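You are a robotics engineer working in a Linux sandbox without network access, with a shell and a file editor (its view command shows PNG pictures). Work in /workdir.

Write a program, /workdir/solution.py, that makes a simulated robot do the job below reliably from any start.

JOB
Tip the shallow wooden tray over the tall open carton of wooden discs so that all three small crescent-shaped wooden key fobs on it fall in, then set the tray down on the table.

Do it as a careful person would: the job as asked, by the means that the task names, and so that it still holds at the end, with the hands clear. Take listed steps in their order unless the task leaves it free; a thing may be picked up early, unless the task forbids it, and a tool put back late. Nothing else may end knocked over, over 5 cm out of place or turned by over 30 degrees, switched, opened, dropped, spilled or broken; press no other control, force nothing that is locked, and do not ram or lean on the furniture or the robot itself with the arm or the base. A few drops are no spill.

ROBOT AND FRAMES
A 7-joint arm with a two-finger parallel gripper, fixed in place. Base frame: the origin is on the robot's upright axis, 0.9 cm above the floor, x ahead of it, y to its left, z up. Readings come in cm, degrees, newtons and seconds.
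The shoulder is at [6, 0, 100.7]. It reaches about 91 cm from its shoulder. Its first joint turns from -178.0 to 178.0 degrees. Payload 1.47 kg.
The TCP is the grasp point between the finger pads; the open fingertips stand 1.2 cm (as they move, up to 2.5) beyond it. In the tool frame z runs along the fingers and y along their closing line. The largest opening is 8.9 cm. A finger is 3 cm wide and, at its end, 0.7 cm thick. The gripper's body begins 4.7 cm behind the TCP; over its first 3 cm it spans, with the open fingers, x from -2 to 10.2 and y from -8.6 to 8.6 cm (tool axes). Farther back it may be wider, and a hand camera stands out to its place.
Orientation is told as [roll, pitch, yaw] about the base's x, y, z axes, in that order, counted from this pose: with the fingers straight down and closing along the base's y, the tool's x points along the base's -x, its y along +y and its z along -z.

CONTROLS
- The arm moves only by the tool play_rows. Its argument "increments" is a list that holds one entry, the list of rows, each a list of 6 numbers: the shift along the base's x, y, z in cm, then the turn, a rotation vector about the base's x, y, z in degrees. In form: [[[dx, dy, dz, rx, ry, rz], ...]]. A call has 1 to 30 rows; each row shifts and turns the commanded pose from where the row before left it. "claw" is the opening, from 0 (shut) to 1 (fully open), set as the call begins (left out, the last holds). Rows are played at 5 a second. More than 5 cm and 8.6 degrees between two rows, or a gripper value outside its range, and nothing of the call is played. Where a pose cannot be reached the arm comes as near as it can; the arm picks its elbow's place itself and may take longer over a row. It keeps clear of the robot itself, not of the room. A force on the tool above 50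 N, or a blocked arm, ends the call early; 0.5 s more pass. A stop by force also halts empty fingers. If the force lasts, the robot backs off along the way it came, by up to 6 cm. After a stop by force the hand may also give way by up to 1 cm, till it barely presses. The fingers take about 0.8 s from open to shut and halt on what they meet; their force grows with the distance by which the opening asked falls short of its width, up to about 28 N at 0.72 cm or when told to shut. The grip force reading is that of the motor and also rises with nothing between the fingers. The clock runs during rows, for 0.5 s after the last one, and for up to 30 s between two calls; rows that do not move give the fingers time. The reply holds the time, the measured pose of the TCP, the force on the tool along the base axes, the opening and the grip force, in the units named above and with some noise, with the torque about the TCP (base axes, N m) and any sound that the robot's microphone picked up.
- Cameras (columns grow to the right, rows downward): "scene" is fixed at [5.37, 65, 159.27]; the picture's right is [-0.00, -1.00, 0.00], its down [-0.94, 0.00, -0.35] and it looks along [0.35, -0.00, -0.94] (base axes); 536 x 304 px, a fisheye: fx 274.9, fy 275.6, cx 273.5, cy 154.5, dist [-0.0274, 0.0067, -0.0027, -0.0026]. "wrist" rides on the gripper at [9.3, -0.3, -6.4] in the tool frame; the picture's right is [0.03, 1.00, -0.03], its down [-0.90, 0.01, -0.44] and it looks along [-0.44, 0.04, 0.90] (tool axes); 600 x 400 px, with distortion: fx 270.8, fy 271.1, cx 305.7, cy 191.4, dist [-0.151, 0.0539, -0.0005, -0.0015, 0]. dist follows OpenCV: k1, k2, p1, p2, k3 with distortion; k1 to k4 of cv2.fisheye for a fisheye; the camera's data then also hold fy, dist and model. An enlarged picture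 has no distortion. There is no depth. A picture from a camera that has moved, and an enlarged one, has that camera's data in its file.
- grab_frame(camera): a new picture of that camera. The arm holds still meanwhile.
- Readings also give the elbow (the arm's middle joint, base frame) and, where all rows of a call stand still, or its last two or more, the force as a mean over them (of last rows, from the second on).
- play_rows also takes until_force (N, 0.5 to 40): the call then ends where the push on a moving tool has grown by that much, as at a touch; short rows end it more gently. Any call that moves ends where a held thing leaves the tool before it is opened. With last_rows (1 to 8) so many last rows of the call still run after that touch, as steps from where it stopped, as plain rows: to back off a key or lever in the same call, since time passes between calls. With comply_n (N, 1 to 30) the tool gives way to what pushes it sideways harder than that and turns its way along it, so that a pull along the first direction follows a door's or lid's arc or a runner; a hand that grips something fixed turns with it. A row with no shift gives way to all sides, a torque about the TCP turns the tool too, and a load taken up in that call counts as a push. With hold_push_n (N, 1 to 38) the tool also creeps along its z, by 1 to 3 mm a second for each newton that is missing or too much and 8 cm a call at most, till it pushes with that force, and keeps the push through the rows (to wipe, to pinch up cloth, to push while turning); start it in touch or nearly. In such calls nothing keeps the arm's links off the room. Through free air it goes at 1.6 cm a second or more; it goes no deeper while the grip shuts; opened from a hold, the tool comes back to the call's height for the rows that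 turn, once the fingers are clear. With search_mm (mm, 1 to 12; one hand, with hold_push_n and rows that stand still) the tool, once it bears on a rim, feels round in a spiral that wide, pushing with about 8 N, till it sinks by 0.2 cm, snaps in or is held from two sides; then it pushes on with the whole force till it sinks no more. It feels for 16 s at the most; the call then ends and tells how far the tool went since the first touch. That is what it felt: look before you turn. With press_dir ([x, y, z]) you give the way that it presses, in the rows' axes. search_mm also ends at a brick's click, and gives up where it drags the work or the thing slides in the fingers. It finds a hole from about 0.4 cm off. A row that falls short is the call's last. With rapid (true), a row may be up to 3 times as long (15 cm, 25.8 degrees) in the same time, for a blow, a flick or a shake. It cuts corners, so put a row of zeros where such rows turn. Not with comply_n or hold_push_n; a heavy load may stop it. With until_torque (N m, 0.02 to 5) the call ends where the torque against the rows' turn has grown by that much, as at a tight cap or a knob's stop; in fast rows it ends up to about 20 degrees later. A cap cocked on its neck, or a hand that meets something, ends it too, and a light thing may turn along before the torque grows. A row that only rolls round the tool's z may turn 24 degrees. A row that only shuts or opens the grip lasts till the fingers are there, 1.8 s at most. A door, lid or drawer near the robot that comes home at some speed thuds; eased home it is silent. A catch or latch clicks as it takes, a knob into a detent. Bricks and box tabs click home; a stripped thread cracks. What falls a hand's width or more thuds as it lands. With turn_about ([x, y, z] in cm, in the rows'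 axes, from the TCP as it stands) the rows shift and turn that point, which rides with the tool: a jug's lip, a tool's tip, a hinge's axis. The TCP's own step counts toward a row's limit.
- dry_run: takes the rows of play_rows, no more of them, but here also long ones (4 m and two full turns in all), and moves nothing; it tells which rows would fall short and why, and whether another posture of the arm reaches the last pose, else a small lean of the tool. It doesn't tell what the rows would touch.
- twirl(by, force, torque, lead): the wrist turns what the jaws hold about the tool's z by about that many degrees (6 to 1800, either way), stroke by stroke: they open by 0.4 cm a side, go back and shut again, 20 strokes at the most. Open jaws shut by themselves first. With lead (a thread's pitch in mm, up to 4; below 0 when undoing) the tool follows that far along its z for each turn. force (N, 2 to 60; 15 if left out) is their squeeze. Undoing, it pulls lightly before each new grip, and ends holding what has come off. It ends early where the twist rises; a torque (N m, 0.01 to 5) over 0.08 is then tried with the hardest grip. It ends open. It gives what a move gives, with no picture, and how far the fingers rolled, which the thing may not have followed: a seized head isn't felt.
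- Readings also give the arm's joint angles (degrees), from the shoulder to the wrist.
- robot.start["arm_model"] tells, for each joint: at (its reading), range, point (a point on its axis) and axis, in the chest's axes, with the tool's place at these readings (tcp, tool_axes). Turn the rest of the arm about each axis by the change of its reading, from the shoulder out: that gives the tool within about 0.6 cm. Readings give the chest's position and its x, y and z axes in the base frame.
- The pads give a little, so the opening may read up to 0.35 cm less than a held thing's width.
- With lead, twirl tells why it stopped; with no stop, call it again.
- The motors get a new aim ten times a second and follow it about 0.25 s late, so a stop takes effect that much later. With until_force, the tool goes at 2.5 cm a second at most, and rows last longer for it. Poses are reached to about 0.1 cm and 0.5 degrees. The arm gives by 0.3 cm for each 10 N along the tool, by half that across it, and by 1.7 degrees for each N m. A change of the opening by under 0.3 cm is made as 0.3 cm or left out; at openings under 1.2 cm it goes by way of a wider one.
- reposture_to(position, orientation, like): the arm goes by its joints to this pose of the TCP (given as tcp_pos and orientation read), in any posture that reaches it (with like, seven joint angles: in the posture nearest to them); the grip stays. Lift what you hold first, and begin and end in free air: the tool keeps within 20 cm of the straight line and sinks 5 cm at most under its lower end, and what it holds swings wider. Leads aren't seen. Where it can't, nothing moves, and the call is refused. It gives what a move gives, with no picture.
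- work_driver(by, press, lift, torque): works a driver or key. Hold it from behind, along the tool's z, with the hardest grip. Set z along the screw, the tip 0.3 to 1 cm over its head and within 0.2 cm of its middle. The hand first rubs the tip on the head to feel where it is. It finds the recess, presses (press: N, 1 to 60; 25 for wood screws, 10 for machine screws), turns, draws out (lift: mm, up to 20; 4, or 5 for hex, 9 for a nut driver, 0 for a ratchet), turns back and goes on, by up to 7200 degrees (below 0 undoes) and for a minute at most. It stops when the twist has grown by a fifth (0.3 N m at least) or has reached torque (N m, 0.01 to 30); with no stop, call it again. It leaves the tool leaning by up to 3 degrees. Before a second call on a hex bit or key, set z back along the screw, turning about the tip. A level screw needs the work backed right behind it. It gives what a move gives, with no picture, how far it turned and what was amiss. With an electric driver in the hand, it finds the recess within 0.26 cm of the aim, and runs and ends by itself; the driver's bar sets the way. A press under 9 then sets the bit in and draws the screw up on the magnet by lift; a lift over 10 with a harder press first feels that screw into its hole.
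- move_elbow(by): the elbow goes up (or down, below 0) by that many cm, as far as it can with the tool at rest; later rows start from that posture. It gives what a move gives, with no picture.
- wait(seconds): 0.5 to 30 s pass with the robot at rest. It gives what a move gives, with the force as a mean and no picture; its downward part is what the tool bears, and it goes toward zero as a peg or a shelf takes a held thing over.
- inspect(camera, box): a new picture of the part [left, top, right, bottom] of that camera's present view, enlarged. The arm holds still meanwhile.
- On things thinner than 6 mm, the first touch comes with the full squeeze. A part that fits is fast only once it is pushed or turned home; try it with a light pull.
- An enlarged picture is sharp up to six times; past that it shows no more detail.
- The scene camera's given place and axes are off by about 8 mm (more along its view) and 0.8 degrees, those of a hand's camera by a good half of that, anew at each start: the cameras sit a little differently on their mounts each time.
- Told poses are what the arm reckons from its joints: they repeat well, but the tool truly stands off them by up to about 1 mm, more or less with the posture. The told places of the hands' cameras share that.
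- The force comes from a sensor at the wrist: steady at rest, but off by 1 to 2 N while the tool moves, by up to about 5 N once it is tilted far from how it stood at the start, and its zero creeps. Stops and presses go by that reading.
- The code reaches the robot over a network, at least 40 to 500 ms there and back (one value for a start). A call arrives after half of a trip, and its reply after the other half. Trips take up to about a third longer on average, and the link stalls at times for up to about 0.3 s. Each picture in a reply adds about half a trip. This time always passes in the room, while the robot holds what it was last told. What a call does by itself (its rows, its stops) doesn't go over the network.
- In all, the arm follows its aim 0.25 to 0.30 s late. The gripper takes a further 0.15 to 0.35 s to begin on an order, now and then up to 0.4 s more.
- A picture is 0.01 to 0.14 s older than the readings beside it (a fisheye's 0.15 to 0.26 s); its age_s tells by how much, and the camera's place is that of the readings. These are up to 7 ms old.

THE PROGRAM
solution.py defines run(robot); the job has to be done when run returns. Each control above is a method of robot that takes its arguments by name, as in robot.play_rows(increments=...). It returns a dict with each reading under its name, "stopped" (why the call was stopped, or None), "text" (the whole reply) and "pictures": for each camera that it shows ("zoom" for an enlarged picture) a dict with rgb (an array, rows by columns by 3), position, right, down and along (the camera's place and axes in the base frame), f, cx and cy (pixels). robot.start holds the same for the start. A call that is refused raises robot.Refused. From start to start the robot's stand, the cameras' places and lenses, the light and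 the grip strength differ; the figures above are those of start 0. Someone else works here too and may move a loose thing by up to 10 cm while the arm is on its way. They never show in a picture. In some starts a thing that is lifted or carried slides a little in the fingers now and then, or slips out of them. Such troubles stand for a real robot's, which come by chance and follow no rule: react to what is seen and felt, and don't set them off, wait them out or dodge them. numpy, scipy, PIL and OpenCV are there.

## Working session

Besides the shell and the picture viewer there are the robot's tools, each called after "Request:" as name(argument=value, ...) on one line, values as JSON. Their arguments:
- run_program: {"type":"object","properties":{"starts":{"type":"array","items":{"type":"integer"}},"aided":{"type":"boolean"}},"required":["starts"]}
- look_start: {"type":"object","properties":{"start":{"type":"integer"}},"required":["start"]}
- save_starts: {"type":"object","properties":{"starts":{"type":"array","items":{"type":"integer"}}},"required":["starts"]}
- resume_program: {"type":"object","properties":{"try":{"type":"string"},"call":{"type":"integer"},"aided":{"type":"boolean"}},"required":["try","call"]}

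Start 0 reads:
clock: 0.0
tcp_pos: [28.17, 27.15, 123.44]
orientation: [0.1, 0.1, 0.0]
ft_force: [0.0, 0.0, 0.0]
moment: [0.0, 0.0, 0.0]
width: 8.89
grasp_force: 0.1
joint angles: [50.0, -15.5, 0.5, 87.8, 0.3, 107.8, -129.4]
elbow: [4.21, -2.11, 130.31]
chest position: [0.01, 0.01, 100.7]
chest axes: [[1.0, -0.0001, 0.0], [0.0001, 1.0, 0.0], [0.0, 0.0, 1.0]]
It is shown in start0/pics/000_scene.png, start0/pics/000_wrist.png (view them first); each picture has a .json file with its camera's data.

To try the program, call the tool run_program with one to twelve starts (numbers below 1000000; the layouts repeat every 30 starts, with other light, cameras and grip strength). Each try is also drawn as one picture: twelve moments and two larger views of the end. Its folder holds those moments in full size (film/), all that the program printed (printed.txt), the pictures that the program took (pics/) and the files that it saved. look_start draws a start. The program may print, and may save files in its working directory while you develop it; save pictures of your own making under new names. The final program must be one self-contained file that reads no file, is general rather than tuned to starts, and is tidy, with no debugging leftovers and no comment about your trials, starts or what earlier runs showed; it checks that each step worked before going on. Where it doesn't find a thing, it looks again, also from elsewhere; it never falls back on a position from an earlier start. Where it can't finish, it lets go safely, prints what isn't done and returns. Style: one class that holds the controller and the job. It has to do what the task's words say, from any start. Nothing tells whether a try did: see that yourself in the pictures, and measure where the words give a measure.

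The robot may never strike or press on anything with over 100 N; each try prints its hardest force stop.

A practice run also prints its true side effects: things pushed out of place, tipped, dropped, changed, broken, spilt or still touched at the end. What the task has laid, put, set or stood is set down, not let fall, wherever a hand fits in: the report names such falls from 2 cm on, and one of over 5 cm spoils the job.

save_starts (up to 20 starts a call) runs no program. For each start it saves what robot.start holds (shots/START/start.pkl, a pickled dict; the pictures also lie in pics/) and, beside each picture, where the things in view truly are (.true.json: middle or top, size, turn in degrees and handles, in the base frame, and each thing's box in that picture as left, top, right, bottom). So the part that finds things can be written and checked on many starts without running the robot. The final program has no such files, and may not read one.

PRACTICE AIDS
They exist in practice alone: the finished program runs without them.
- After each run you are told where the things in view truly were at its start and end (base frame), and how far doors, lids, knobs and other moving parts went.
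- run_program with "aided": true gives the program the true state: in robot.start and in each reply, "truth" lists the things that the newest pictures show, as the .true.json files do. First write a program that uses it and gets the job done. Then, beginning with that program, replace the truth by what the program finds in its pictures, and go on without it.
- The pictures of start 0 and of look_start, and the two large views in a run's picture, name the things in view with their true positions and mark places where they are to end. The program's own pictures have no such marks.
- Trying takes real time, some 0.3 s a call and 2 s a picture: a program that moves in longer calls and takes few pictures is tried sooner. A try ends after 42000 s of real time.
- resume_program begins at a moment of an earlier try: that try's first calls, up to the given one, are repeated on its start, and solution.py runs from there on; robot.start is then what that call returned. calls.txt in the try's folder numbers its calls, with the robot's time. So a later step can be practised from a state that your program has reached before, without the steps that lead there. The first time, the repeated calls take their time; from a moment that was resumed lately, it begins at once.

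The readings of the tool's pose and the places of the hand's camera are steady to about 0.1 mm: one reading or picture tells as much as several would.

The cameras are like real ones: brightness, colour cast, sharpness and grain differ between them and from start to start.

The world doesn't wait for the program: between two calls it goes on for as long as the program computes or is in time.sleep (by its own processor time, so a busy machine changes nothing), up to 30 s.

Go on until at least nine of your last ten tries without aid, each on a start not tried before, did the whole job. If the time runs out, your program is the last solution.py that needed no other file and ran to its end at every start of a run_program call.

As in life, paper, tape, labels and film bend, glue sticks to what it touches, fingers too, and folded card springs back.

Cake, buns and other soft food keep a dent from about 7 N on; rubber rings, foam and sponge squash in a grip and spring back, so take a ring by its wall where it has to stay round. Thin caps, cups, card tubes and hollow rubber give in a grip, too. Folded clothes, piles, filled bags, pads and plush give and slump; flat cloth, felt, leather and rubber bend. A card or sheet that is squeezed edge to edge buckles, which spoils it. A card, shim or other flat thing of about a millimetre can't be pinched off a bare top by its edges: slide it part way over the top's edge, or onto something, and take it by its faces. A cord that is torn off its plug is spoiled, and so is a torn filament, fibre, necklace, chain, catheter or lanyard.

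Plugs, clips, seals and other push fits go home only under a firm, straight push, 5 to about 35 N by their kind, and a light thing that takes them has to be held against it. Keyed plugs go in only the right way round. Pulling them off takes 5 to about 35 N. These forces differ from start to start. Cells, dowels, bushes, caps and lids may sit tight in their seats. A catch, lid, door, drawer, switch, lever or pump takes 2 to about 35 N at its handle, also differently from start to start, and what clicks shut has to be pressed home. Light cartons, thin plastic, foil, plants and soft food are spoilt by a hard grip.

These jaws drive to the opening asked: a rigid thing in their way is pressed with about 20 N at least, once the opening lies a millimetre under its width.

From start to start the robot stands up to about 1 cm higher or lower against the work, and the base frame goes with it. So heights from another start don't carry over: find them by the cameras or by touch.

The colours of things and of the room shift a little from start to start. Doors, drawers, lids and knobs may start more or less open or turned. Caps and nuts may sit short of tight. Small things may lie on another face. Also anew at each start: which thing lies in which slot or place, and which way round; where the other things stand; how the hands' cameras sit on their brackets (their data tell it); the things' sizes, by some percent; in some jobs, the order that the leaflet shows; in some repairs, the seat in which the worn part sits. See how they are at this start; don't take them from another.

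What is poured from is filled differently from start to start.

View /workdir/start0/pics/000_scene.png

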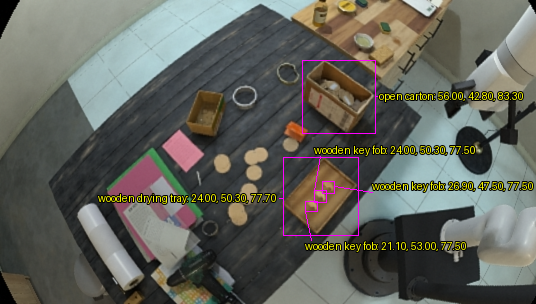

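View /workdir/start0/pics/000_wrist.png

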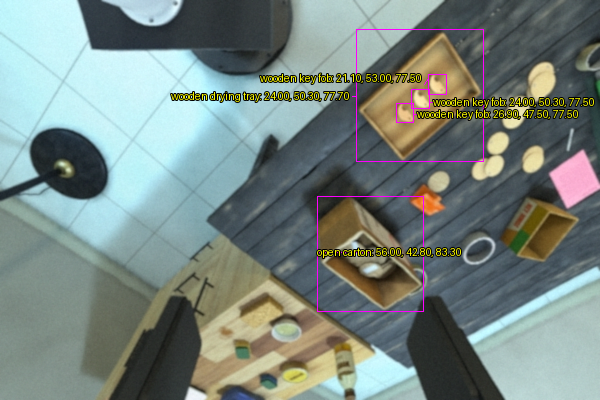

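```bash
cd /workdir; find . -type f | head -50; for f in start0/pics/*.json; do echo $f; cat $f; echo; done; nproc; python3 -c "import cv2, scipy, numpy; print(cv2.__version__, scipy.__version__, numpy.__version__)"; pip list 2>/dev/null
```

```text
./start0/pics/000_scene.png
./start0/pics/000_wrist.json
./start0/pics/000_scene.json
./start0/pics/000_wrist.png
start0/pics/000_scene.json
{"position": [5.37, 65.0, 159.27], "right": [-0.0043, -1.0, 0.0], "down": [-0.9352, 0.004, -0.354], "along": [0.354, -0.0015, -0.9352], "f": 274.9, "cx": 273.5, "cy": 154.5, "fy": 275.6, "dist": [-0.0274, 0.0067, -0.0027, -0.0026], "model": "fisheye", "age_s": 0.185}
start0/pics/000_wrist.json
{"position": [18.89, 26.85, 129.93], "right": [-0.0306, 0.9991, 0.0309], "down": [0.8982, 0.0139, 0.4394], "along": [0.4386, 0.0411, -0.8978], "f": 270.8, "cx": 305.7, "cy": 191.4, "fy": 271.1, "dist": [-0.151, 0.0539, -0.0005, -0.0015, 0], "model": "radial", "age_s": 0.05}
2
4.12.0 1.16.1 2.3.5
```

Request:
save_starts(starts=[0,1,2,3,4,5,6,7,8,9,10,11,12,13,14,15,16,17,18,19])

```text
shots/0: start.pkl, pics/000_scene.true.json, pics/000_wrist.true.json
shots/1: start.pkl, pics/000_scene.true.json, pics/000_wrist.true.json
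shots/2: start.pkl, pics/000_scene.true.json, pics/000_wrist.true.json
shots/3: start.pkl, pics/000_scene.true.json, pics/000_wrist.true.json
shots/4: start.pkl, pics/000_scene.true.json, pics/000_wrist.true.json
shots/5: start.pkl, pics/000_scene.true.json, pics/000_wrist.true.json
shots/6: start.pkl, pics/000_scene.true.json, pics/000_wrist.true.json
shots/7: start.pkl, pics/000_scene.true.json, pics/000_wrist.true.json
shots/8: start.pkl, pics/000_scene.true.json, pics/000_wrist.true.json
shots/9: start.pkl, pics/000_scene.true.json, pics/000_wrist.true.json
shots/10: start.pkl, pics/000_scene.true.json, pics/000_wrist.true.json
shots/11: start.pkl, pics/000_scene.true.json, pics/000_wrist.true.json
shots/12: start.pkl, pics/000_scene.true.json, pics/000_wrist.true.json
shots/13: start.pkl, pics/000_scene.true.json, pics/000_wrist.true.json
shots/14: start.pkl, pics/000_scene.true.json, pics/000_wrist.true.json
shots/15: start.pkl, pics/000_scene.true.json, pics/000_wrist.true.json
shots/16: start.pkl, pics/000_scene.true.json, pics/000_wrist.true.json
shots/17: start.pkl, pics/000_scene.true.json, pics/000_wrist.true.json
shots/18: start.pkl, pics/000_scene.true.json, pics/000_wrist.true.json
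shots/19: start.pkl, pics/000_scene.true.json, pics/000_wrist.true.json
```

```bash
cd /workdir; ls shots/0 shots/0/pics; cat shots/0/pics/000_scene.true.json; echo; cat shots/0/pics/000_wrist.true.json; echo; python3 -c "
import pickle
d=pickle.load(open('shots/0/start.pkl','rb'))
for k,v in d.items():
    if k!='pictures': print(k,v)
for k,v in d['pictures'].items():
    print(k,{a:(b if a!='rgb' else b.shape) for a,b in v.items()})
"
```

```text
shots/0:
pics
start.pkl

shots/0/pics:
000_scene.json
000_scene.png
000_scene.true.json
000_wrist.json
000_wrist.png
000_wrist.true.json
{"time_s": 0.0, "things": [{"name": "wooden drying tray", "centre": [24.0, 50.3, 77.7], "size": [20.0, 14.0, 2.2], "yaw": -43.0, "tilt": 0, "foot_top_z": [76.6, 78.8], "box": [283, 157, 358, 235]}, {"name": "open carton", "centre": [56.0, 42.8, 83.3], "size": [10.2, 20.6, 13.4], "yaw": -43.0, "tilt": 0, "foot_top_z": [76.6, 90.1], "box": [302, 60, 375, 133]}, {"name": "wooden key fob", "centre": [24.0, 50.3, 77.5], "size": [4.2, 2.0, 0.8], "yaw": 47.0, "tilt": 0, "foot_top_z": [77.1, 77.9], "box": [314, 190, 326, 202]}, {"name": "wooden key fob", "centre": [21.1, 53.0, 77.5], "size": [4.2, 2.0, 0.8], "yaw": 47.0, "tilt": 0, "foot_top_z": [77.1, 77.9], "box": [305, 201, 317, 211]}, {"name": "wooden key fob", "centre": [26.9, 47.5, 77.5], "size": [4.2, 2.0, 0.8], "yaw": 47.0, "tilt": 0, "foot_top_z": [77.1, 77.9], "box": [322, 181, 334, 193]}]}
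{"time_s": 0.0, "things": [{"name": "wooden drying tray", "centre": [24.0, 50.3, 77.7], "size": [20.0, 14.0, 2.2], "yaw": -43.0, "tilt": 0, "foot_top_z": [76.6, 78.8], "box": [356, 29, 483, 161]}, {"name": "open carton", "centre": [56.0, 42.8, 83.3], "size": [10.2, 20.6, 13.4], "yaw": -43.0, "tilt": 0, "foot_top_z": [76.6, 90.1], "box": [317, 196, 423, 311]}, {"name": "wooden key fob", "centre": [24.0, 50.3, 77.5], "size": [4.2, 2.0, 0.8], "yaw": 47.0, "tilt": 0, "foot_top_z": [77.1, 77.9], "box": [411, 89, 429, 108]}, {"name": "wooden key fob", "centre": [21.1, 53.0, 77.5], "size": [4.2, 2.0, 0.8], "yaw": 47.0, "tilt": 0, "foot_top_z": [77.1, 77.9], "box": [428, 74, 446, 94]}, {"name": "wooden key fob", "centre": [26.9, 47.5, 77.5], "size": [4.2, 2.0, 0.8], "yaw": 47.0, "tilt": 0, "foot_top_z": [77.1, 77.9], "box": [396, 103, 413, 122]}]}
stopped None
text clock: 0.0
tcp_pos: [28.17, 27.15, 123.44]
orientation: [0.1, 0.1, 0.0]
ft_force: [0.0, 0.0, 0.0]
moment: [0.0, 0.0, 0.0]
width: 8.89
grasp_force: 0.1
joint angles: [50.0, -15.5, 0.5, 87.8, 0.3, 107.8, -129.4]
elbow: [4.21, -2.11, 130.31]
chest position: [0.01, 0.01, 100.7]
chest axes: [[1.0, -0.0001, 0.0], [0.0001, 1.0, 0.0], [0.0, 0.0, 1.0]]
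clock 0.0
tcp_pos [28.17, 27.15, 123.44]
orientation [0.1, 0.1, 0.0]
ft_force [0.0, 0.0, 0.0]
moment [0.0, 0.0, 0.0]
width 8.89
grasp_force 0.1
joint angles [50.0, -15.5, 0.5, 87.8, 0.3, 107.8, -129.4]
elbow [4.21, -2.11, 130.31]
chest position [0.01, 0.01, 100.7]
chest axes [[1.0, -0.0001, 0.0], [0.0001, 1.0, 0.0], [0.0, 0.0, 1.0]]
arm_model {'at': [50.03, -15.53, 0.46, 87.81, 0.29, 107.76, -129.42], 'range': [[-175.0, 175.0], [-116.0, 118.0], [-175.0, 175.0], [-3.0, 181.0], [-175.0, 175.0], [-95.0, 178.0], [-175.0, 175.0]], 'point': [[6.0, 0.0, 0.0], [6.0, 0.0, 0.0], [0.96, -6.01, 28.23], [4.18, -2.11, 29.64], [23.41, 21.26, 47.44], [23.41, 21.26, 47.44], [28.22, 27.14, 37.74]], 'axis': [[0.0, 0.0, 1.0], [-0.7664, 0.6424, 0.0], [-0.172, -0.2052, 0.9635], [-0.7713, 0.6365, -0.0021], [0.6058, 0.7351, 0.3044], [-0.7722, 0.6353, 0.0026], [-0.0025, 0.0011, -1.0]], 'slides': [False, False, False, False, False, False, False], 'tcp': [28.18, 27.15, 22.76], 'tool_axes': [[-1.0, 0.0004, 0.0025], [0.0004, 1.0, 0.0011], [-0.0025, 0.0011, -1.0]]}
scene {'position': array([  5.37,  65.  , 159.27]), 'right': array([-0.0043, -1.    ,  0.    ]), 'down': array([-0.9352,  0.004 , -0.354 ]), 'along': array([ 0.354 , -0.0015, -0.9352]), 'f': 274.9, 'cx': 273.5, 'cy': 154.5, 'fy': 275.6, 'dist': array([-0.0274,  0.0067, -0.0027, -0.0026]), 'model': 'fisheye', 'age_s': 0.185, 'rgb': (304, 536, 3)}
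wrist {'position': array([ 18.89,  26.85, 129.93]), 'right': array([-0.0306,  0.9991,  0.0309]), 'down': array([0.8982, 0.0139, 0.4394]), 'along': array([ 0.4386,  0.0411, -0.8978]), 'f': 270.8, 'cx': 305.7, 'cy': 191.4, 'fy': 271.1, 'dist': array([-0.151 ,  0.0539, -0.0005, -0.0015,  0.    ]), 'model': 'radial', 'age_s': 0.05, 'rgb': (400, 600, 3)}
```

Request:
save_starts(starts=[20,21,22,23,24,25,26,27,28,29,30,31,32,33,34,35,36,37,38,39])

```text
shots/20: start.pkl, pics/000_scene.true.json, pics/000_wrist.true.json
shots/21: start.pkl, pics/000_scene.true.json, pics/000_wrist.true.json
shots/22: start.pkl, pics/000_scene.true.json, pics/000_wrist.true.json
shots/23: start.pkl, pics/000_scene.true.json, pics/000_wrist.true.json
shots/24: start.pkl, pics/000_scene.true.json, pics/000_wrist.true.json
shots/25: start.pkl, pics/000_scene.true.json, pics/000_wrist.true.json
shots/26: start.pkl, pics/000_scene.true.json, pics/000_wrist.true.json
shots/27: start.pkl, pics/000_scene.true.json, pics/000_wrist.true.json
shots/28: start.pkl, pics/000_scene.true.json, pics/000_wrist.true.json
shots/29: start.pkl, pics/000_scene.true.json, pics/000_wrist.true.json
shots/30: start.pkl, pics/000_scene.true.json, pics/000_wrist.true.json
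shots/31: start.pkl, pics/000_scene.true.json, pics/000_wrist.true.json
shots/32: start.pkl, pics/000_scene.true.json, pics/000_wrist.true.json
shots/33: start.pkl, pics/000_scene.true.json, pics/000_wrist.true.json
shots/34: start.pkl, pics/000_scene.true.json, pics/000_wrist.true.json
shots/35: start.pkl, pics/000_scene.true.json, pics/000_wrist.true.json
shots/36: start.pkl, pics/000_scene.true.json, pics/000_wrist.true.json
shots/37: start.pkl, pics/000_scene.true.json, pics/000_wrist.true.json
shots/38: start.pkl, pics/000_scene.true.json, pics/000_wrist.true.json
shots/39: start.pkl, pics/000_scene.true.json, pics/000_wrist.true.json
```

```bash
cd /workdir; cat > summ.py <<'E'
import json,pickle,sys,cv2,numpy as np
for s in range(40):
    d=pickle.load(open(f'shots/{s}/start.pkl','rb'))
    t=json.load(open(f'shots/{s}/pics/000_scene.true.json'))['things']
    w=json.load(open(f'shots/{s}/pics/000_wrist.true.json'))['things']
    print(s,d['tcp_pos'],d['orientation'],d['pictures']['scene']['position'],len(t),len(w))
    for x in t:
        print('     ',x['name'][-8:],x['centre'],x['size'],x['yaw'],x['foot_top_z'])
for k in range(0,40,12):
    ims=[cv2.imread(f'shots/{s}/pics/000_scene.png') for s in range(k,min(k+12,40))]
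    while len(ims)<12: ims.append(ims[0]*0)
    cv2.imwrite(f'm_scene{k}.png',np.vstack([np.hstack(ims[i:i+3]) for i in range(0,12,3)]))
    ims=[cv2.imread(f'shots/{s}/pics/000_wrist.png') for s in range(k,min(k+12,40))]
    while len(ims)<12: ims.append(ims[0]*0)
    cv2.imwrite(f'm_wrist{k}.png',np.vstack([np.hstack(ims[i:i+3]) for i in range(0,12,3)]))
E
python3 summ.py
```

```text
0 [28.17, 27.15, 123.44] [0.1, 0.1, 0.0] [  5.37  65.   159.27] 5 5
      ing tray [24.0, 50.3, 77.7] [20.0, 14.0, 2.2] -43.0 [76.6, 78.8]
      n carton [56.0, 42.8, 83.3] [10.2, 20.6, 13.4] -43.0 [76.6, 90.1]
       key fob [24.0, 50.3, 77.5] [4.2, 2.0, 0.8] 47.0 [77.1, 77.9]
       key fob [21.1, 53.0, 77.5] [4.2, 2.0, 0.8] 47.0 [77.1, 77.9]
       key fob [26.9, 47.5, 77.5] [4.2, 2.0, 0.8] 47.0 [77.1, 77.9]
1 [35.73, 16.14, 126.7] [0.0, 0.1, -0.1] [ 22.3   49.85 159.54] 5 5
      ing tray [18.5, 47.7, 78.0] [20.0, 14.0, 2.2] -43.0 [76.9, 79.1]
      n carton [49.9, 43.4, 83.6] [10.2, 20.6, 13.4] -39.0 [76.9, 90.4]
       key fob [18.6, 47.6, 77.8] [4.2, 2.0, 0.8] 47.0 [77.4, 78.2]
       key fob [15.7, 50.4, 77.8] [4.2, 2.0, 0.8] 47.0 [77.4, 78.2]
       key fob [21.5, 44.9, 77.8] [4.2, 2.0, 0.8] 47.0 [77.4, 78.2]
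2 [29.81, 26.12, 126.95] [0.0, 0.0, 0.0] [  5.3   49.35 160.26] 5 5
      ing tray [35.3, 46.3, 78.5] [20.0, 14.0, 2.2] -43.0 [77.4, 79.6]
      n carton [62.5, 37.5, 84.1] [10.2, 20.6, 13.4] -49.0 [77.4, 90.8]
       key fob [35.3, 46.2, 78.3] [4.2, 2.0, 0.8] 47.0 [77.9, 78.7]
       key fob [32.4, 49.0, 78.3] [4.2, 2.0, 0.8] 47.0 [77.9, 78.7]
       key fob [38.2, 43.5, 78.3] [4.2, 2.0, 0.8] 47.0 [77.9, 78.7]
3 [4.84, 38.83, 119.26] [0.0, 0.0, 0.0] [  5.69  64.28 145.04] 5 5
      ing tray [19.8, 56.1, 78.9] [20.0, 14.0, 2.2] -36.0 [77.8, 80.0]
      n carton [50.9, 49.7, 84.5] [10.2, 20.6, 13.4] -42.0 [77.8, 91.2]
       key fob [19.8, 56.0, 78.7] [4.2, 2.0, 0.8] 54.0 [78.3, 79.1]
       key fob [16.6, 58.4, 78.7] [4.2, 2.0, 0.8] 54.0 [78.3, 79.1]
       key fob [23.1, 53.7, 78.7] [4.2, 2.0, 0.8] 54.0 [78.3, 79.1]
4 [33.8, 11.56, 126.05] [0.0, 0.0, 0.0] [ 40.47 -49.43 160.42] 3 3
      ing tray [17.8, 56.3, 78.6] [20.0, 14.0, 2.2] -60.0 [77.5, 79.7]
      n carton [50.2, 50.9, 84.3] [10.2, 20.6, 13.4] -38.0 [77.5, 91.0]
       key fob [19.9, 52.7, 78.4] [4.2, 2.0, 0.8] 30.0 [78.0, 78.8]
5 [29.71, 12.02, 123.25] [0.0, 0.0, 0.0] [ 22.79 -49.63 159.7 ] 5 5
      ing tray [22.2, 53.4, 77.8] [20.0, 14.0, 2.2] -36.0 [76.7, 78.9]
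      n carton [49.1, 47.7, 83.4] [10.2, 20.6, 13.4] -42.0 [76.7, 90.1]
       key fob [22.3, 53.3, 77.6] [4.2, 2.0, 0.8] 54.0 [77.2, 78.0]
       key fob [19.1, 55.7, 77.6] [4.2, 2.0, 0.8] 54.0 [77.2, 78.0]
       key fob [25.5, 51.0, 77.6] [4.2, 2.0, 0.8] 54.0 [77.2, 78.0]
6 [32.03, 0.46, 120.01] [0.0, 0.0, 0.0] [ 22.33  64.38 144.09] 5 5
      ing tray [27.8, 48.2, 78.3] [20.0, 14.0, 2.2] -38.0 [77.2, 79.4]
      n carton [56.2, 40.3, 84.0] [10.2, 20.6, 13.4] -48.0 [77.2, 90.7]
       key fob [27.9, 48.2, 78.1] [4.2, 2.0, 0.8] 52.0 [77.7, 78.6]
       key fob [24.7, 50.7, 78.1] [4.2, 2.0, 0.8] 52.0 [77.7, 78.5]
       key fob [31.0, 45.7, 78.1] [4.2, 2.0, 0.8] 52.0 [77.7, 78.5]
7 [-5.2, 41.52, 117.08] [0.0, 0.0, 0.0] [ 39.94  49.54 160.34] 5 5
      ing tray [12.9, 51.9, 78.8] [20.0, 14.0, 2.2] -22.0 [77.7, 79.9]
      n carton [44.7, 47.0, 84.4] [10.2, 20.6, 13.4] -37.0 [77.7, 91.1]
       key fob [13.0, 51.9, 78.6] [4.2, 2.0, 0.8] 68.0 [78.2, 79.0]
       key fob [9.3, 53.4, 78.6] [4.2, 2.0, 0.8] 68.0 [78.2, 79.0]
       key fob [16.7, 50.4, 78.6] [4.2, 2.0, 0.8] 68.0 [78.2, 79.0]
8 [23.03, 31.63, 128.42] [0.0, 0.0, 0.0] [ 39.25 -64.43 160.57] 5 5
      ing tray [19.8, 52.4, 78.5] [20.0, 14.0, 2.2] -48.0 [77.4, 79.6]
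      n carton [50.9, 46.2, 84.1] [10.2, 20.6, 13.4] -42.0 [77.4, 90.8]
       key fob [19.9, 52.3, 78.3] [4.2, 2.0, 0.8] 42.0 [77.9, 78.7]
       key fob [17.2, 55.3, 78.3] [4.2, 2.0, 0.8] 42.0 [77.9, 78.7]
       key fob [22.6, 49.4, 78.3] [4.2, 2.0, 0.8] 42.0 [77.9, 78.7]
9 [1.41, 39.11, 120.57] [0.0, 0.0, 0.0] [ 39.45  50.35 160.1 ] 5 5
      ing tray [21.2, 54.4, 78.4] [20.0, 14.0, 2.2] -47.0 [77.3, 79.5]
      n carton [50.8, 49.9, 84.0] [10.2, 20.6, 13.4] -36.0 [77.3, 90.7]
       key fob [21.2, 54.3, 78.2] [4.2, 2.0, 0.8] 43.0 [77.8, 78.6]
       key fob [18.5, 57.2, 78.2] [4.2, 2.0, 0.8] 43.0 [77.8, 78.6]
       key fob [24.0, 51.4, 78.2] [4.2, 2.0, 0.8] 43.0 [77.8, 78.6]
10 [29.49, 35.66, 120.89] [0.0, 0.0, -0.1] [ 21.93  50.55 159.81] 11 11
      ing tray [22.1, 54.2, 78.2] [20.0, 14.0, 2.2] -35.0 [77.1, 79.3]
      n carton [51.2, 50.7, 83.8] [10.2, 20.6, 13.4] -40.0 [77.1, 90.5]
       key fob [22.2, 54.1, 78.0] [4.2, 2.0, 0.8] 55.0 [77.6, 78.4]
       key fob [18.9, 56.4, 78.0] [4.2, 2.0, 0.8] 55.0 [77.6, 78.4]
       key fob [25.5, 51.9, 78.0] [4.2, 2.0, 0.8] 55.0 [77.6, 78.4]
      pe strip [49.0, 47.4, 85.2] [3.6, 1.2, 0.0] 25.0 [84.9, 85.5]
      en blank [49.8, 47.2, 84.8] [5.0, 5.0, 0.3] -40.0 [83.4, 86.2]
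      en blank [51.1, 46.9, 84.2] [5.0, 5.0, 0.3] -2.0 [82.9, 85.6]
      en blank [51.2, 48.0, 84.3] [5.0, 5.0, 0.3] 30.0 [83.0, 85.5]
      en blank [46.8, 49.5, 82.5] [5.0, 5.0, 0.3] 57.0 [80.1, 84.9]
      en blank [46.0, 48.6, 81.6] [5.0, 5.0, 0.3] 144.0 [79.4, 83.9]
11 [0.01, 36.22, 116.02] [0.0, 0.0, 0.1] [  5.66  49.38 143.67] 5 5
      ing tray [20.1, 51.4, 77.7] [20.0, 14.0, 2.2] -64.0 [76.6, 78.8]
      n carton [50.6, 42.9, 83.3] [10.2, 20.6, 13.4] -44.0 [76.6, 90.0]
       key fob [20.2, 51.3, 77.5] [4.2, 2.0, 0.8] 26.0 [77.1, 77.9]
       key fob [18.4, 54.9, 77.5] [4.2, 2.0, 0.8] 26.0 [77.1, 77.9]
       key fob [21.9, 47.7, 77.5] [4.2, 2.0, 0.8] 26.0 [77.1, 77.9]
12 [-1.78, 39.12, 125.0] [0.1, 0.0, -0.1] [ 22.04  49.3  160.3 ] 5 5
      ing tray [24.9, 50.2, 78.6] [20.0, 14.0, 2.2] -34.0 [77.5, 79.7]
      n carton [53.2, 43.0, 84.2] [10.2, 20.6, 13.4] -46.0 [77.5, 90.9]
       key fob [25.0, 50.2, 78.4] [4.2, 2.0, 0.8] 56.0 [78.0, 78.8]
       key fob [21.6, 52.4, 78.4] [4.2, 2.0, 0.8] 56.0 [78.0, 78.8]
       key fob [28.3, 48.0, 78.4] [4.2, 2.0, 0.8] 56.0 [78.0, 78.8]
13 [42.08, 23.95, 116.1] [0.0, 0.0, 0.0] [ 21.85  64.42 143.43] 16 16
      ing tray [18.3, 49.6, 77.8] [20.0, 14.0, 2.2] -33.0 [76.7, 78.9]
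      n carton [48.1, 42.3, 83.4] [10.2, 20.6, 13.4] -41.0 [76.7, 90.1]
       key fob [18.4, 49.6, 77.6] [4.2, 2.0, 0.8] 57.0 [77.2, 78.0]
       key fob [15.1, 51.7, 77.6] [4.2, 2.0, 0.8] 57.0 [77.2, 78.0]
       key fob [21.8, 47.4, 77.6] [4.2, 2.0, 0.8] 57.0 [77.2, 78.0]
      pe strip [45.8, 39.2, 84.8] [3.6, 1.2, 0.0] 24.0 [84.5, 85.1]
      en blank [46.6, 38.9, 84.4] [5.0, 5.0, 0.3] -41.0 [83.0, 85.8]
      en blank [47.9, 38.6, 83.8] [5.0, 5.0, 0.3] -3.0 [82.5, 85.1]
      en blank [48.0, 39.6, 83.9] [5.0, 5.0, 0.3] 29.0 [82.6, 85.1]
      en blank [49.0, 40.4, 83.7] [5.0, 5.0, 0.3] 94.0 [82.5, 85.0]
      en blank [49.1, 41.8, 83.9] [5.0, 5.0, 0.3] 33.0 [82.6, 85.2]
      fob pack [44.9, 34.8, 79.9] [4.1, 4.3, 5.7] -41.0 [77.1, 82.7]
      pe strip [51.3, 43.3, 84.8] [3.4, 1.5, 0.0] -40.0 [84.3, 85.3]
      en blank [48.1, 43.8, 84.2] [5.0, 5.0, 0.3] 166.0 [83.1, 85.3]
      en blank [47.9, 41.5, 82.7] [5.0, 5.0, 0.3] 15.0 [81.8, 83.6]
      en blank [43.7, 41.3, 82.1] [5.0, 5.0, 0.3] 55.0 [79.7, 84.5]
14 [30.85, 8.52, 129.02] [0.1, 0.0, 0.0] [ 21.46 -49.16 144.86] 5 5
      ing tray [29.0, 49.9, 78.6] [20.0, 14.0, 2.2] -65.0 [77.5, 79.7]
      n carton [57.0, 41.4, 84.3] [10.2, 20.6, 13.4] -46.0 [77.5, 91.0]
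       key fob [29.1, 49.8, 78.4] [4.2, 2.0, 0.8] 25.0 [78.0, 78.9]
       key fob [27.4, 53.4, 78.4] [4.2, 2.0, 0.8] 25.0 [78.0, 78.8]
       key fob [30.8, 46.2, 78.4] [4.2, 2.0, 0.8] 25.0 [78.0, 78.8]
15 [23.94, 30.99, 127.1] [-0.1, 0.0, 0.1] [  5.91  64.61 145.66] 5 5
      ing tray [19.7, 53.0, 79.5] [20.0, 14.0, 2.2] -24.0 [78.4, 80.6]
      n carton [47.9, 50.6, 85.1] [10.2, 20.6, 13.4] -39.0 [78.4, 91.8]
       key fob [19.8, 53.0, 79.3] [4.2, 2.0, 0.8] 66.0 [78.9, 79.7]
       key fob [16.1, 54.6, 79.3] [4.2, 2.0, 0.8] 66.0 [78.9, 79.7]
       key fob [23.4, 51.4, 79.3] [4.2, 2.0, 0.8] 66.0 [78.9, 79.7]
16 [35.26, 16.98, 126.01] [0.0, 0.0, 0.0] [ 22.7  -64.58 160.33] 5 5
      ing tray [24.0, 49.4, 78.5] [20.0, 14.0, 2.2] -47.0 [77.4, 79.6]
      n carton [52.3, 44.9, 84.1] [10.2, 20.6, 13.4] -41.0 [77.4, 90.8]
       key fob [24.1, 49.3, 78.3] [4.2, 2.0, 0.8] 43.0 [77.9, 78.7]
       key fob [21.4, 52.3, 78.3] [4.2, 2.0, 0.8] 43.0 [77.9, 78.7]
       key fob [26.8, 46.4, 78.3] [4.2, 2.0, 0.8] 43.0 [77.9, 78.7]
17 [30.43, 26.91, 120.72] [0.0, 0.0, 0.0] [ 21.57 -49.55 145.15] 16 16
      ing tray [19.9, 46.6, 79.5] [20.0, 14.0, 2.2] -55.0 [78.4, 80.6]
      n carton [52.3, 39.6, 85.1] [10.2, 20.6, 13.4] -42.0 [78.4, 91.8]
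       key fob [19.9, 46.5, 79.3] [4.2, 2.0, 0.8] 35.0 [78.9, 79.7]
       key fob [17.6, 49.8, 79.3] [4.2, 2.0, 0.8] 35.0 [78.9, 79.7]
       key fob [22.2, 43.2, 79.3] [4.2, 2.0, 0.8] 35.0 [78.9, 79.7]
      pe strip [50.0, 36.5, 86.5] [3.6, 1.2, 0.0] 23.0 [86.2, 86.8]
      en blank [50.8, 36.2, 86.1] [5.0, 5.0, 0.3] -42.0 [84.7, 87.5]
      en blank [52.0, 35.8, 85.5] [5.0, 5.0, 0.3] -4.0 [84.2, 86.9]
      en blank [47.8, 38.6, 83.8] [5.0, 5.0, 0.3] 55.0 [81.4, 86.2]
      en blank [52.2, 36.9, 85.6] [5.0, 5.0, 0.3] 28.0 [84.3, 86.8]
      en blank [53.2, 37.7, 85.5] [5.0, 5.0, 0.3] 93.0 [84.2, 86.7]
      en blank [52.4, 41.0, 85.9] [5.0, 5.0, 0.3] 166.0 [84.8, 87.0]
      en blank [53.3, 39.1, 85.7] [5.0, 5.0, 0.3] 32.0 [84.4, 87.0]
      en blank [52.1, 38.7, 84.4] [5.0, 5.0, 0.3] 14.0 [83.5, 85.3]
      en blank [51.8, 35.1, 82.6] [5.0, 5.0, 0.3] 166.0 [79.6, 85.5]
      pe strip [55.5, 40.5, 86.5] [3.4, 1.5, 0.0] -40.0 [86.0, 87.0]
18 [6.65, 38.61, 124.38] [-0.2, -0.2, -0.2] [ 40.07  50.44 161.16] 5 5
      ing tray [24.5, 48.3, 79.6] [20.0, 14.0, 2.2] -46.0 [78.5, 80.7]
      n carton [51.9, 43.4, 85.2] [10.2, 20.6, 13.4] -42.0 [78.5, 91.9]
       key fob [24.6, 48.3, 79.4] [4.2, 2.0, 0.8] 44.0 [79.0, 79.8]
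       key fob [21.8, 51.2, 79.4] [4.2, 2.0, 0.8] 44.0 [79.0, 79.8]
       key fob [27.3, 45.4, 79.4] [4.2, 2.0, 0.8] 44.0 [79.0, 79.8]
19 [28.91, 13.87, 120.46] [0.0, 0.0, 0.2] [ 39.32 -49.46 145.2 ] 5 5
      ing tray [20.3, 48.7, 79.3] [20.0, 14.0, 2.2] -43.0 [78.2, 80.4]
      n carton [51.4, 38.9, 84.9] [10.2, 20.6, 13.4] -47.0 [78.2, 91.6]
       key fob [20.4, 48.7, 79.1] [4.2, 2.0, 0.8] 47.0 [78.7, 79.5]
       key fob [17.4, 51.4, 79.1] [4.2, 2.0, 0.8] 47.0 [78.7, 79.5]
       key fob [23.3, 46.0, 79.1] [4.2, 2.0, 0.8] 47.0 [78.7, 79.5]
20 [22.73, 22.59, 127.47] [0.1, -0.1, -0.1] [  5.95  49.89 159.72] 5 5
      ing tray [16.0, 49.3, 77.6] [20.0, 14.0, 2.2] -24.0 [76.5, 78.7]
      n carton [43.8, 47.5, 83.2] [10.2, 20.6, 13.4] -36.0 [76.5, 90.0]
       key fob [16.1, 49.3, 77.4] [4.2, 2.0, 0.8] 66.0 [77.0, 77.8]
       key fob [12.4, 50.9, 77.4] [4.2, 2.0, 0.8] 66.0 [77.0, 77.8]
       key fob [19.7, 47.7, 77.4] [4.2, 2.0, 0.8] 66.0 [77.0, 77.8]
21 [24.61, 30.47, 122.79] [0.0, 0.0, 0.0] [ 40.44  49.99 159.98] 6 6
      ing tray [22.4, 49.4, 78.4] [20.0, 14.0, 2.2] -70.0 [77.3, 79.5]
      n carton [51.5, 38.5, 84.0] [10.2, 20.6, 13.4] -49.0 [77.3, 90.7]
       key fob [22.5, 49.3, 78.2] [4.2, 2.0, 0.8] 20.0 [77.8, 78.6]
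       key fob [21.1, 53.1, 78.2] [4.2, 2.0, 0.8] 20.0 [77.8, 78.6]
       key fob [23.8, 45.6, 78.2] [4.2, 2.0, 0.8] 20.0 [77.8, 78.6]
      pe strip [48.8, 35.7, 85.4] [3.6, 1.2, 0.0] 16.0 [85.1, 85.7]
22 [33.16, 15.49, 126.47] [0.0, 0.0, 0.0] [ 21.39 -49.42 161.15] 5 5
      ing tray [26.6, 43.9, 79.3] [20.0, 14.0, 2.2] -39.0 [78.2, 80.4]
      n carton [55.8, 38.5, 84.9] [10.2, 20.6, 13.4] -44.0 [78.2, 91.6]
       key fob [26.7, 43.8, 79.1] [4.2, 2.0, 0.8] 51.0 [78.7, 79.5]
       key fob [23.6, 46.4, 79.1] [4.2, 2.0, 0.8] 51.0 [78.7, 79.5]
       key fob [29.8, 41.3, 79.1] [4.2, 2.0, 0.8] 51.0 [78.7, 79.5]
23 [29.58, 32.3, 120.43] [0.1, 0.0, -0.1] [  5.43 -49.25 144.35] 5 5
      ing tray [33.8, 48.2, 78.4] [20.0, 14.0, 2.2] -63.0 [77.3, 79.5]
      n carton [60.3, 40.3, 84.0] [10.2, 20.6, 13.4] -48.0 [77.3, 90.8]
       key fob [33.8, 48.1, 78.2] [4.2, 2.0, 0.8] 27.0 [77.8, 78.6]
       key fob [32.0, 51.7, 78.2] [4.2, 2.0, 0.8] 27.0 [77.8, 78.6]
       key fob [35.6, 44.6, 78.2] [4.2, 2.0, 0.8] 27.0 [77.8, 78.6]
24 [27.87, 27.3, 124.56] [0.0, 0.0, 0.0] [  4.62  64.24 160.11] 5 5
      ing tray [20.0, 49.8, 79.2] [20.0, 14.0, 2.2] -48.0 [78.1, 80.3]
      n carton [50.0, 45.4, 84.9] [10.2, 20.6, 13.4] -41.0 [78.1, 91.6]
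       key fob [20.1, 49.7, 79.0] [4.2, 2.0, 0.8] 42.0 [78.6, 79.5]
       key fob [17.4, 52.7, 79.0] [4.2, 2.0, 0.8] 42.0 [78.6, 79.4]
       key fob [22.7, 46.7, 79.0] [4.2, 2.0, 0.8] 42.0 [78.6, 79.4]
25 [3.66, 36.27, 124.36] [0.0, 0.0, 0.0] [  5.65  49.23 143.9 ] 5 5
      ing tray [29.2, 39.6, 77.7] [20.0, 14.0, 2.2] -37.0 [76.6, 78.8]
      n carton [55.8, 31.6, 83.3] [10.2, 20.6, 13.4] -49.0 [76.6, 90.0]
       key fob [29.2, 39.6, 77.5] [4.2, 2.0, 0.8] 53.0 [77.1, 77.9]
       key fob [26.1, 42.0, 77.5] [4.2, 2.0, 0.8] 53.0 [77.1, 77.9]
       key fob [32.4, 37.2, 77.5] [4.2, 2.0, 0.8] 53.0 [77.1, 77.9]
26 [2.84, 31.91, 129.19] [0.0, 0.0, 0.0] [ 22.38  49.59 159.53] 5 5
      ing tray [22.3, 47.1, 77.9] [20.0, 14.0, 2.2] -54.0 [76.8, 79.0]
      n carton [50.5, 44.3, 83.5] [10.2, 20.6, 13.4] -38.0 [76.8, 90.2]
       key fob [22.3, 47.0, 77.7] [4.2, 2.0, 0.8] 36.0 [77.3, 78.1]
       key fob [20.0, 50.2, 77.7] [4.2, 2.0, 0.8] 36.0 [77.3, 78.1]
       key fob [24.7, 43.8, 77.7] [4.2, 2.0, 0.8] 36.0 [77.3, 78.1]
27 [-5.73, 38.76, 123.64] [0.0, 0.0, 0.0] [ 22.18  49.51 159.64] 5 5
      ing tray [18.1, 51.4, 78.0] [20.0, 14.0, 2.2] -30.0 [76.9, 79.1]
      n carton [49.1, 41.6, 83.7] [10.2, 20.6, 13.4] -46.0 [76.9, 90.4]
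       key fob [18.2, 51.3, 77.8] [4.2, 2.0, 0.8] 60.0 [77.4, 78.2]
       key fob [14.8, 53.3, 77.8] [4.2, 2.0, 0.8] 60.0 [77.4, 78.2]
       key fob [21.7, 49.3, 77.8] [4.2, 2.0, 0.8] 60.0 [77.4, 78.2]
28 [-1.51, 39.13, 121.04] [-0.1, 0.1, 0.0] [ 22.13  64.1  144.58] 5 5
      ing tray [21.0, 48.2, 78.6] [20.0, 14.0, 2.2] -35.0 [77.5, 79.7]
      n carton [50.9, 41.4, 84.2] [10.2, 20.6, 13.4] -41.0 [77.5, 90.9]
       key fob [21.1, 48.2, 78.4] [4.2, 2.0, 0.8] 55.0 [78.0, 78.8]
       key fob [17.8, 50.5, 78.4] [4.2, 2.0, 0.8] 55.0 [78.0, 78.8]
       key fob [24.4, 45.9, 78.4] [4.2, 2.0, 0.8] 55.0 [78.0, 78.8]
29 [29.99, 11.28, 120.77] [0.0, 0.0, 0.0] [ 22.58  49.32 144.61] 5 5
      ing tray [25.1, 48.3, 78.6] [20.0, 14.0, 2.2] -48.0 [77.5, 79.7]
      n carton [53.9, 42.3, 84.3] [10.2, 20.6, 13.4] -45.0 [77.5, 91.0]
       key fob [25.1, 48.2, 78.4] [4.2, 2.0, 0.8] 42.0 [78.0, 78.8]
       key fob [22.5, 51.2, 78.4] [4.2, 2.0, 0.8] 42.0 [78.0, 78.8]
       key fob [27.8, 45.2, 78.4] [4.2, 2.0, 0.8] 42.0 [78.0, 78.8]
30 [17.42, 35.07, 123.67] [0.0, 0.0, 0.0] [ 39.94 -48.97 144.07] 5 5
      ing tray [24.0, 50.3, 77.7] [20.0, 14.0, 2.2] -43.0 [76.6, 78.8]
      n carton [56.0, 42.8, 83.3] [10.2, 20.6, 13.4] -43.0 [76.6, 90.1]
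       key fob [24.0, 50.3, 77.5] [4.2, 2.0, 0.8] 47.0 [77.1, 77.9]
       key fob [21.1, 53.0, 77.5] [4.2, 2.0, 0.8] 47.0 [77.1, 77.9]
       key fob [26.9, 47.5, 77.5] [4.2, 2.0, 0.8] 47.0 [77.1, 77.9]
31 [9.21, 37.15, 125.12] [0.2, -0.2, 0.3] [ 39.27 -49.53 159.96] 5 5
      ing tray [18.5, 47.7, 78.0] [20.0, 14.0, 2.2] -43.0 [76.9, 79.1]
      n carton [49.9, 43.4, 83.6] [10.2, 20.6, 13.4] -39.0 [76.9, 90.4]
       key fob [18.6, 47.6, 77.8] [4.2, 2.0, 0.8] 47.0 [77.4, 78.2]
       key fob [15.7, 50.4, 77.8] [4.2, 2.0, 0.8] 47.0 [77.4, 78.2]
       key fob [21.5, 44.9, 77.8] [4.2, 2.0, 0.8] 47.0 [77.4, 78.2]
32 [6.12, 31.44, 126.61] [0.0, 0.0, 0.0] [ 40.26  49.64 160.07] 5 5
      ing tray [35.2, 46.3, 78.5] [20.0, 14.0, 2.2] -43.0 [77.4, 79.6]
      n carton [62.5, 37.5, 84.1] [10.2, 20.6, 13.4] -49.0 [77.4, 90.8]
       key fob [35.3, 46.2, 78.3] [4.2, 2.0, 0.8] 47.0 [77.9, 78.7]
       key fob [32.4, 49.0, 78.3] [4.2, 2.0, 0.8] 47.0 [77.9, 78.7]
       key fob [38.2, 43.5, 78.3] [4.2, 2.0, 0.8] 47.0 [77.9, 78.7]
33 [11.98, 29.74, 126.84] [0.0, 0.0, 0.0] [ 40.05  49.85 160.34] 5 5
      ing tray [19.8, 56.1, 78.9] [20.0, 14.0, 2.2] -36.0 [77.8, 80.0]
      n carton [50.9, 49.7, 84.5] [10.2, 20.6, 13.4] -42.0 [77.8, 91.2]
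       key fob [19.8, 56.0, 78.7] [4.2, 2.0, 0.8] 54.0 [78.3, 79.1]
       key fob [16.6, 58.4, 78.7] [4.2, 2.0, 0.8] 54.0 [78.3, 79.1]
       key fob [23.1, 53.7, 78.7] [4.2, 2.0, 0.8] 54.0 [78.3, 79.1]
34 [33.27, 15.22, 128.8] [0.0, 0.0, 0.1] [  5.76  50.22 160.48] 5 5
      ing tray [17.8, 56.3, 78.6] [20.0, 14.0, 2.2] -60.0 [77.5, 79.7]
      n carton [50.2, 50.9, 84.3] [10.2, 20.6, 13.4] -38.0 [77.5, 91.0]
       key fob [17.9, 56.2, 78.4] [4.2, 2.0, 0.8] 30.0 [78.0, 78.9]
       key fob [15.9, 59.7, 78.4] [4.2, 2.0, 0.8] 30.0 [78.0, 78.8]
       key fob [19.9, 52.7, 78.4] [4.2, 2.0, 0.8] 30.0 [78.0, 78.8]
35 [32.5, 21.88, 127.96] [-0.1, 0.0, -0.1] [ 22.41  50.33 159.38] 5 5
      ing tray [22.2, 53.4, 77.8] [20.0, 14.0, 2.2] -36.0 [76.7, 78.9]
      n carton [49.1, 47.7, 83.4] [10.2, 20.6, 13.4] -42.0 [76.7, 90.1]
       key fob [22.3, 53.3, 77.6] [4.2, 2.0, 0.8] 54.0 [77.2, 78.0]
       key fob [19.1, 55.7, 77.6] [4.2, 2.0, 0.8] 54.0 [77.2, 78.0]
       key fob [25.5, 51.0, 77.6] [4.2, 2.0, 0.8] 54.0 [77.2, 78.0]
36 [31.96, 2.15, 122.67] [0.0, 0.0, 0.1] [ 22.38 -64.02 144.96] 5 5
      ing tray [27.8, 48.2, 78.3] [20.0, 14.0, 2.2] -38.0 [77.2, 79.4]
      n carton [56.2, 40.3, 84.0] [10.2, 20.6, 13.4] -48.0 [77.2, 90.7]
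       key fob [27.9, 48.2, 78.1] [4.2, 2.0, 0.8] 52.0 [77.7, 78.6]
       key fob [24.7, 50.7, 78.1] [4.2, 2.0, 0.8] 52.0 [77.7, 78.5]
       key fob [31.0, 45.7, 78.1] [4.2, 2.0, 0.8] 52.0 [77.7, 78.5]
37 [15.34, 28.12, 125.83] [0.0, 0.0, 0.0] [ 39.96 -64.16 144.66] 5 5
      ing tray [12.9, 51.9, 78.8] [20.0, 14.0, 2.2] -22.0 [77.7, 79.9]
      n carton [44.7, 47.0, 84.4] [10.2, 20.6, 13.4] -37.0 [77.7, 91.1]
       key fob [13.0, 51.9, 78.6] [4.2, 2.0, 0.8] 68.0 [78.2, 79.0]
       key fob [9.3, 53.4, 78.6] [4.2, 2.0, 0.8] 68.0 [78.2, 79.0]
       key fob [16.7, 50.4, 78.6] [4.2, 2.0, 0.8] 68.0 [78.2, 79.0]
38 [29.76, 11.83, 122.33] [-0.2, 0.1, 0.0] [  5.45  50.22 144.12] 5 5
      ing tray [19.8, 52.4, 78.5] [20.0, 14.0, 2.2] -48.0 [77.4, 79.6]
      n carton [50.9, 46.2, 84.1] [10.2, 20.6, 13.4] -42.0 [77.4, 90.8]
       key fob [19.9, 52.3, 78.3] [4.2, 2.0, 0.8] 42.0 [77.9, 78.7]
       key fob [17.2, 55.3, 78.3] [4.2, 2.0, 0.8] 42.0 [77.9, 78.7]
       key fob [22.6, 49.4, 78.3] [4.2, 2.0, 0.8] 42.0 [77.9, 78.7]
39 [32.11, 17.67, 122.14] [0.2, 0.0, 0.0] [ 39.22  49.67 160.3 ] 5 5
      ing tray [21.2, 54.4, 78.4] [20.0, 14.0, 2.2] -47.0 [77.3, 79.5]
      n carton [50.8, 49.9, 84.0] [10.2, 20.6, 13.4] -36.0 [77.3, 90.7]
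       key fob [21.2, 54.3, 78.2] [4.2, 2.0, 0.8] 43.0 [77.8, 78.6]
       key fob [18.5, 57.2, 78.2] [4.2, 2.0, 0.8] 43.0 [77.8, 78.6]
       key fob [24.0, 51.4, 78.2] [4.2, 2.0, 0.8] 43.0 [77.8, 78.6]
```

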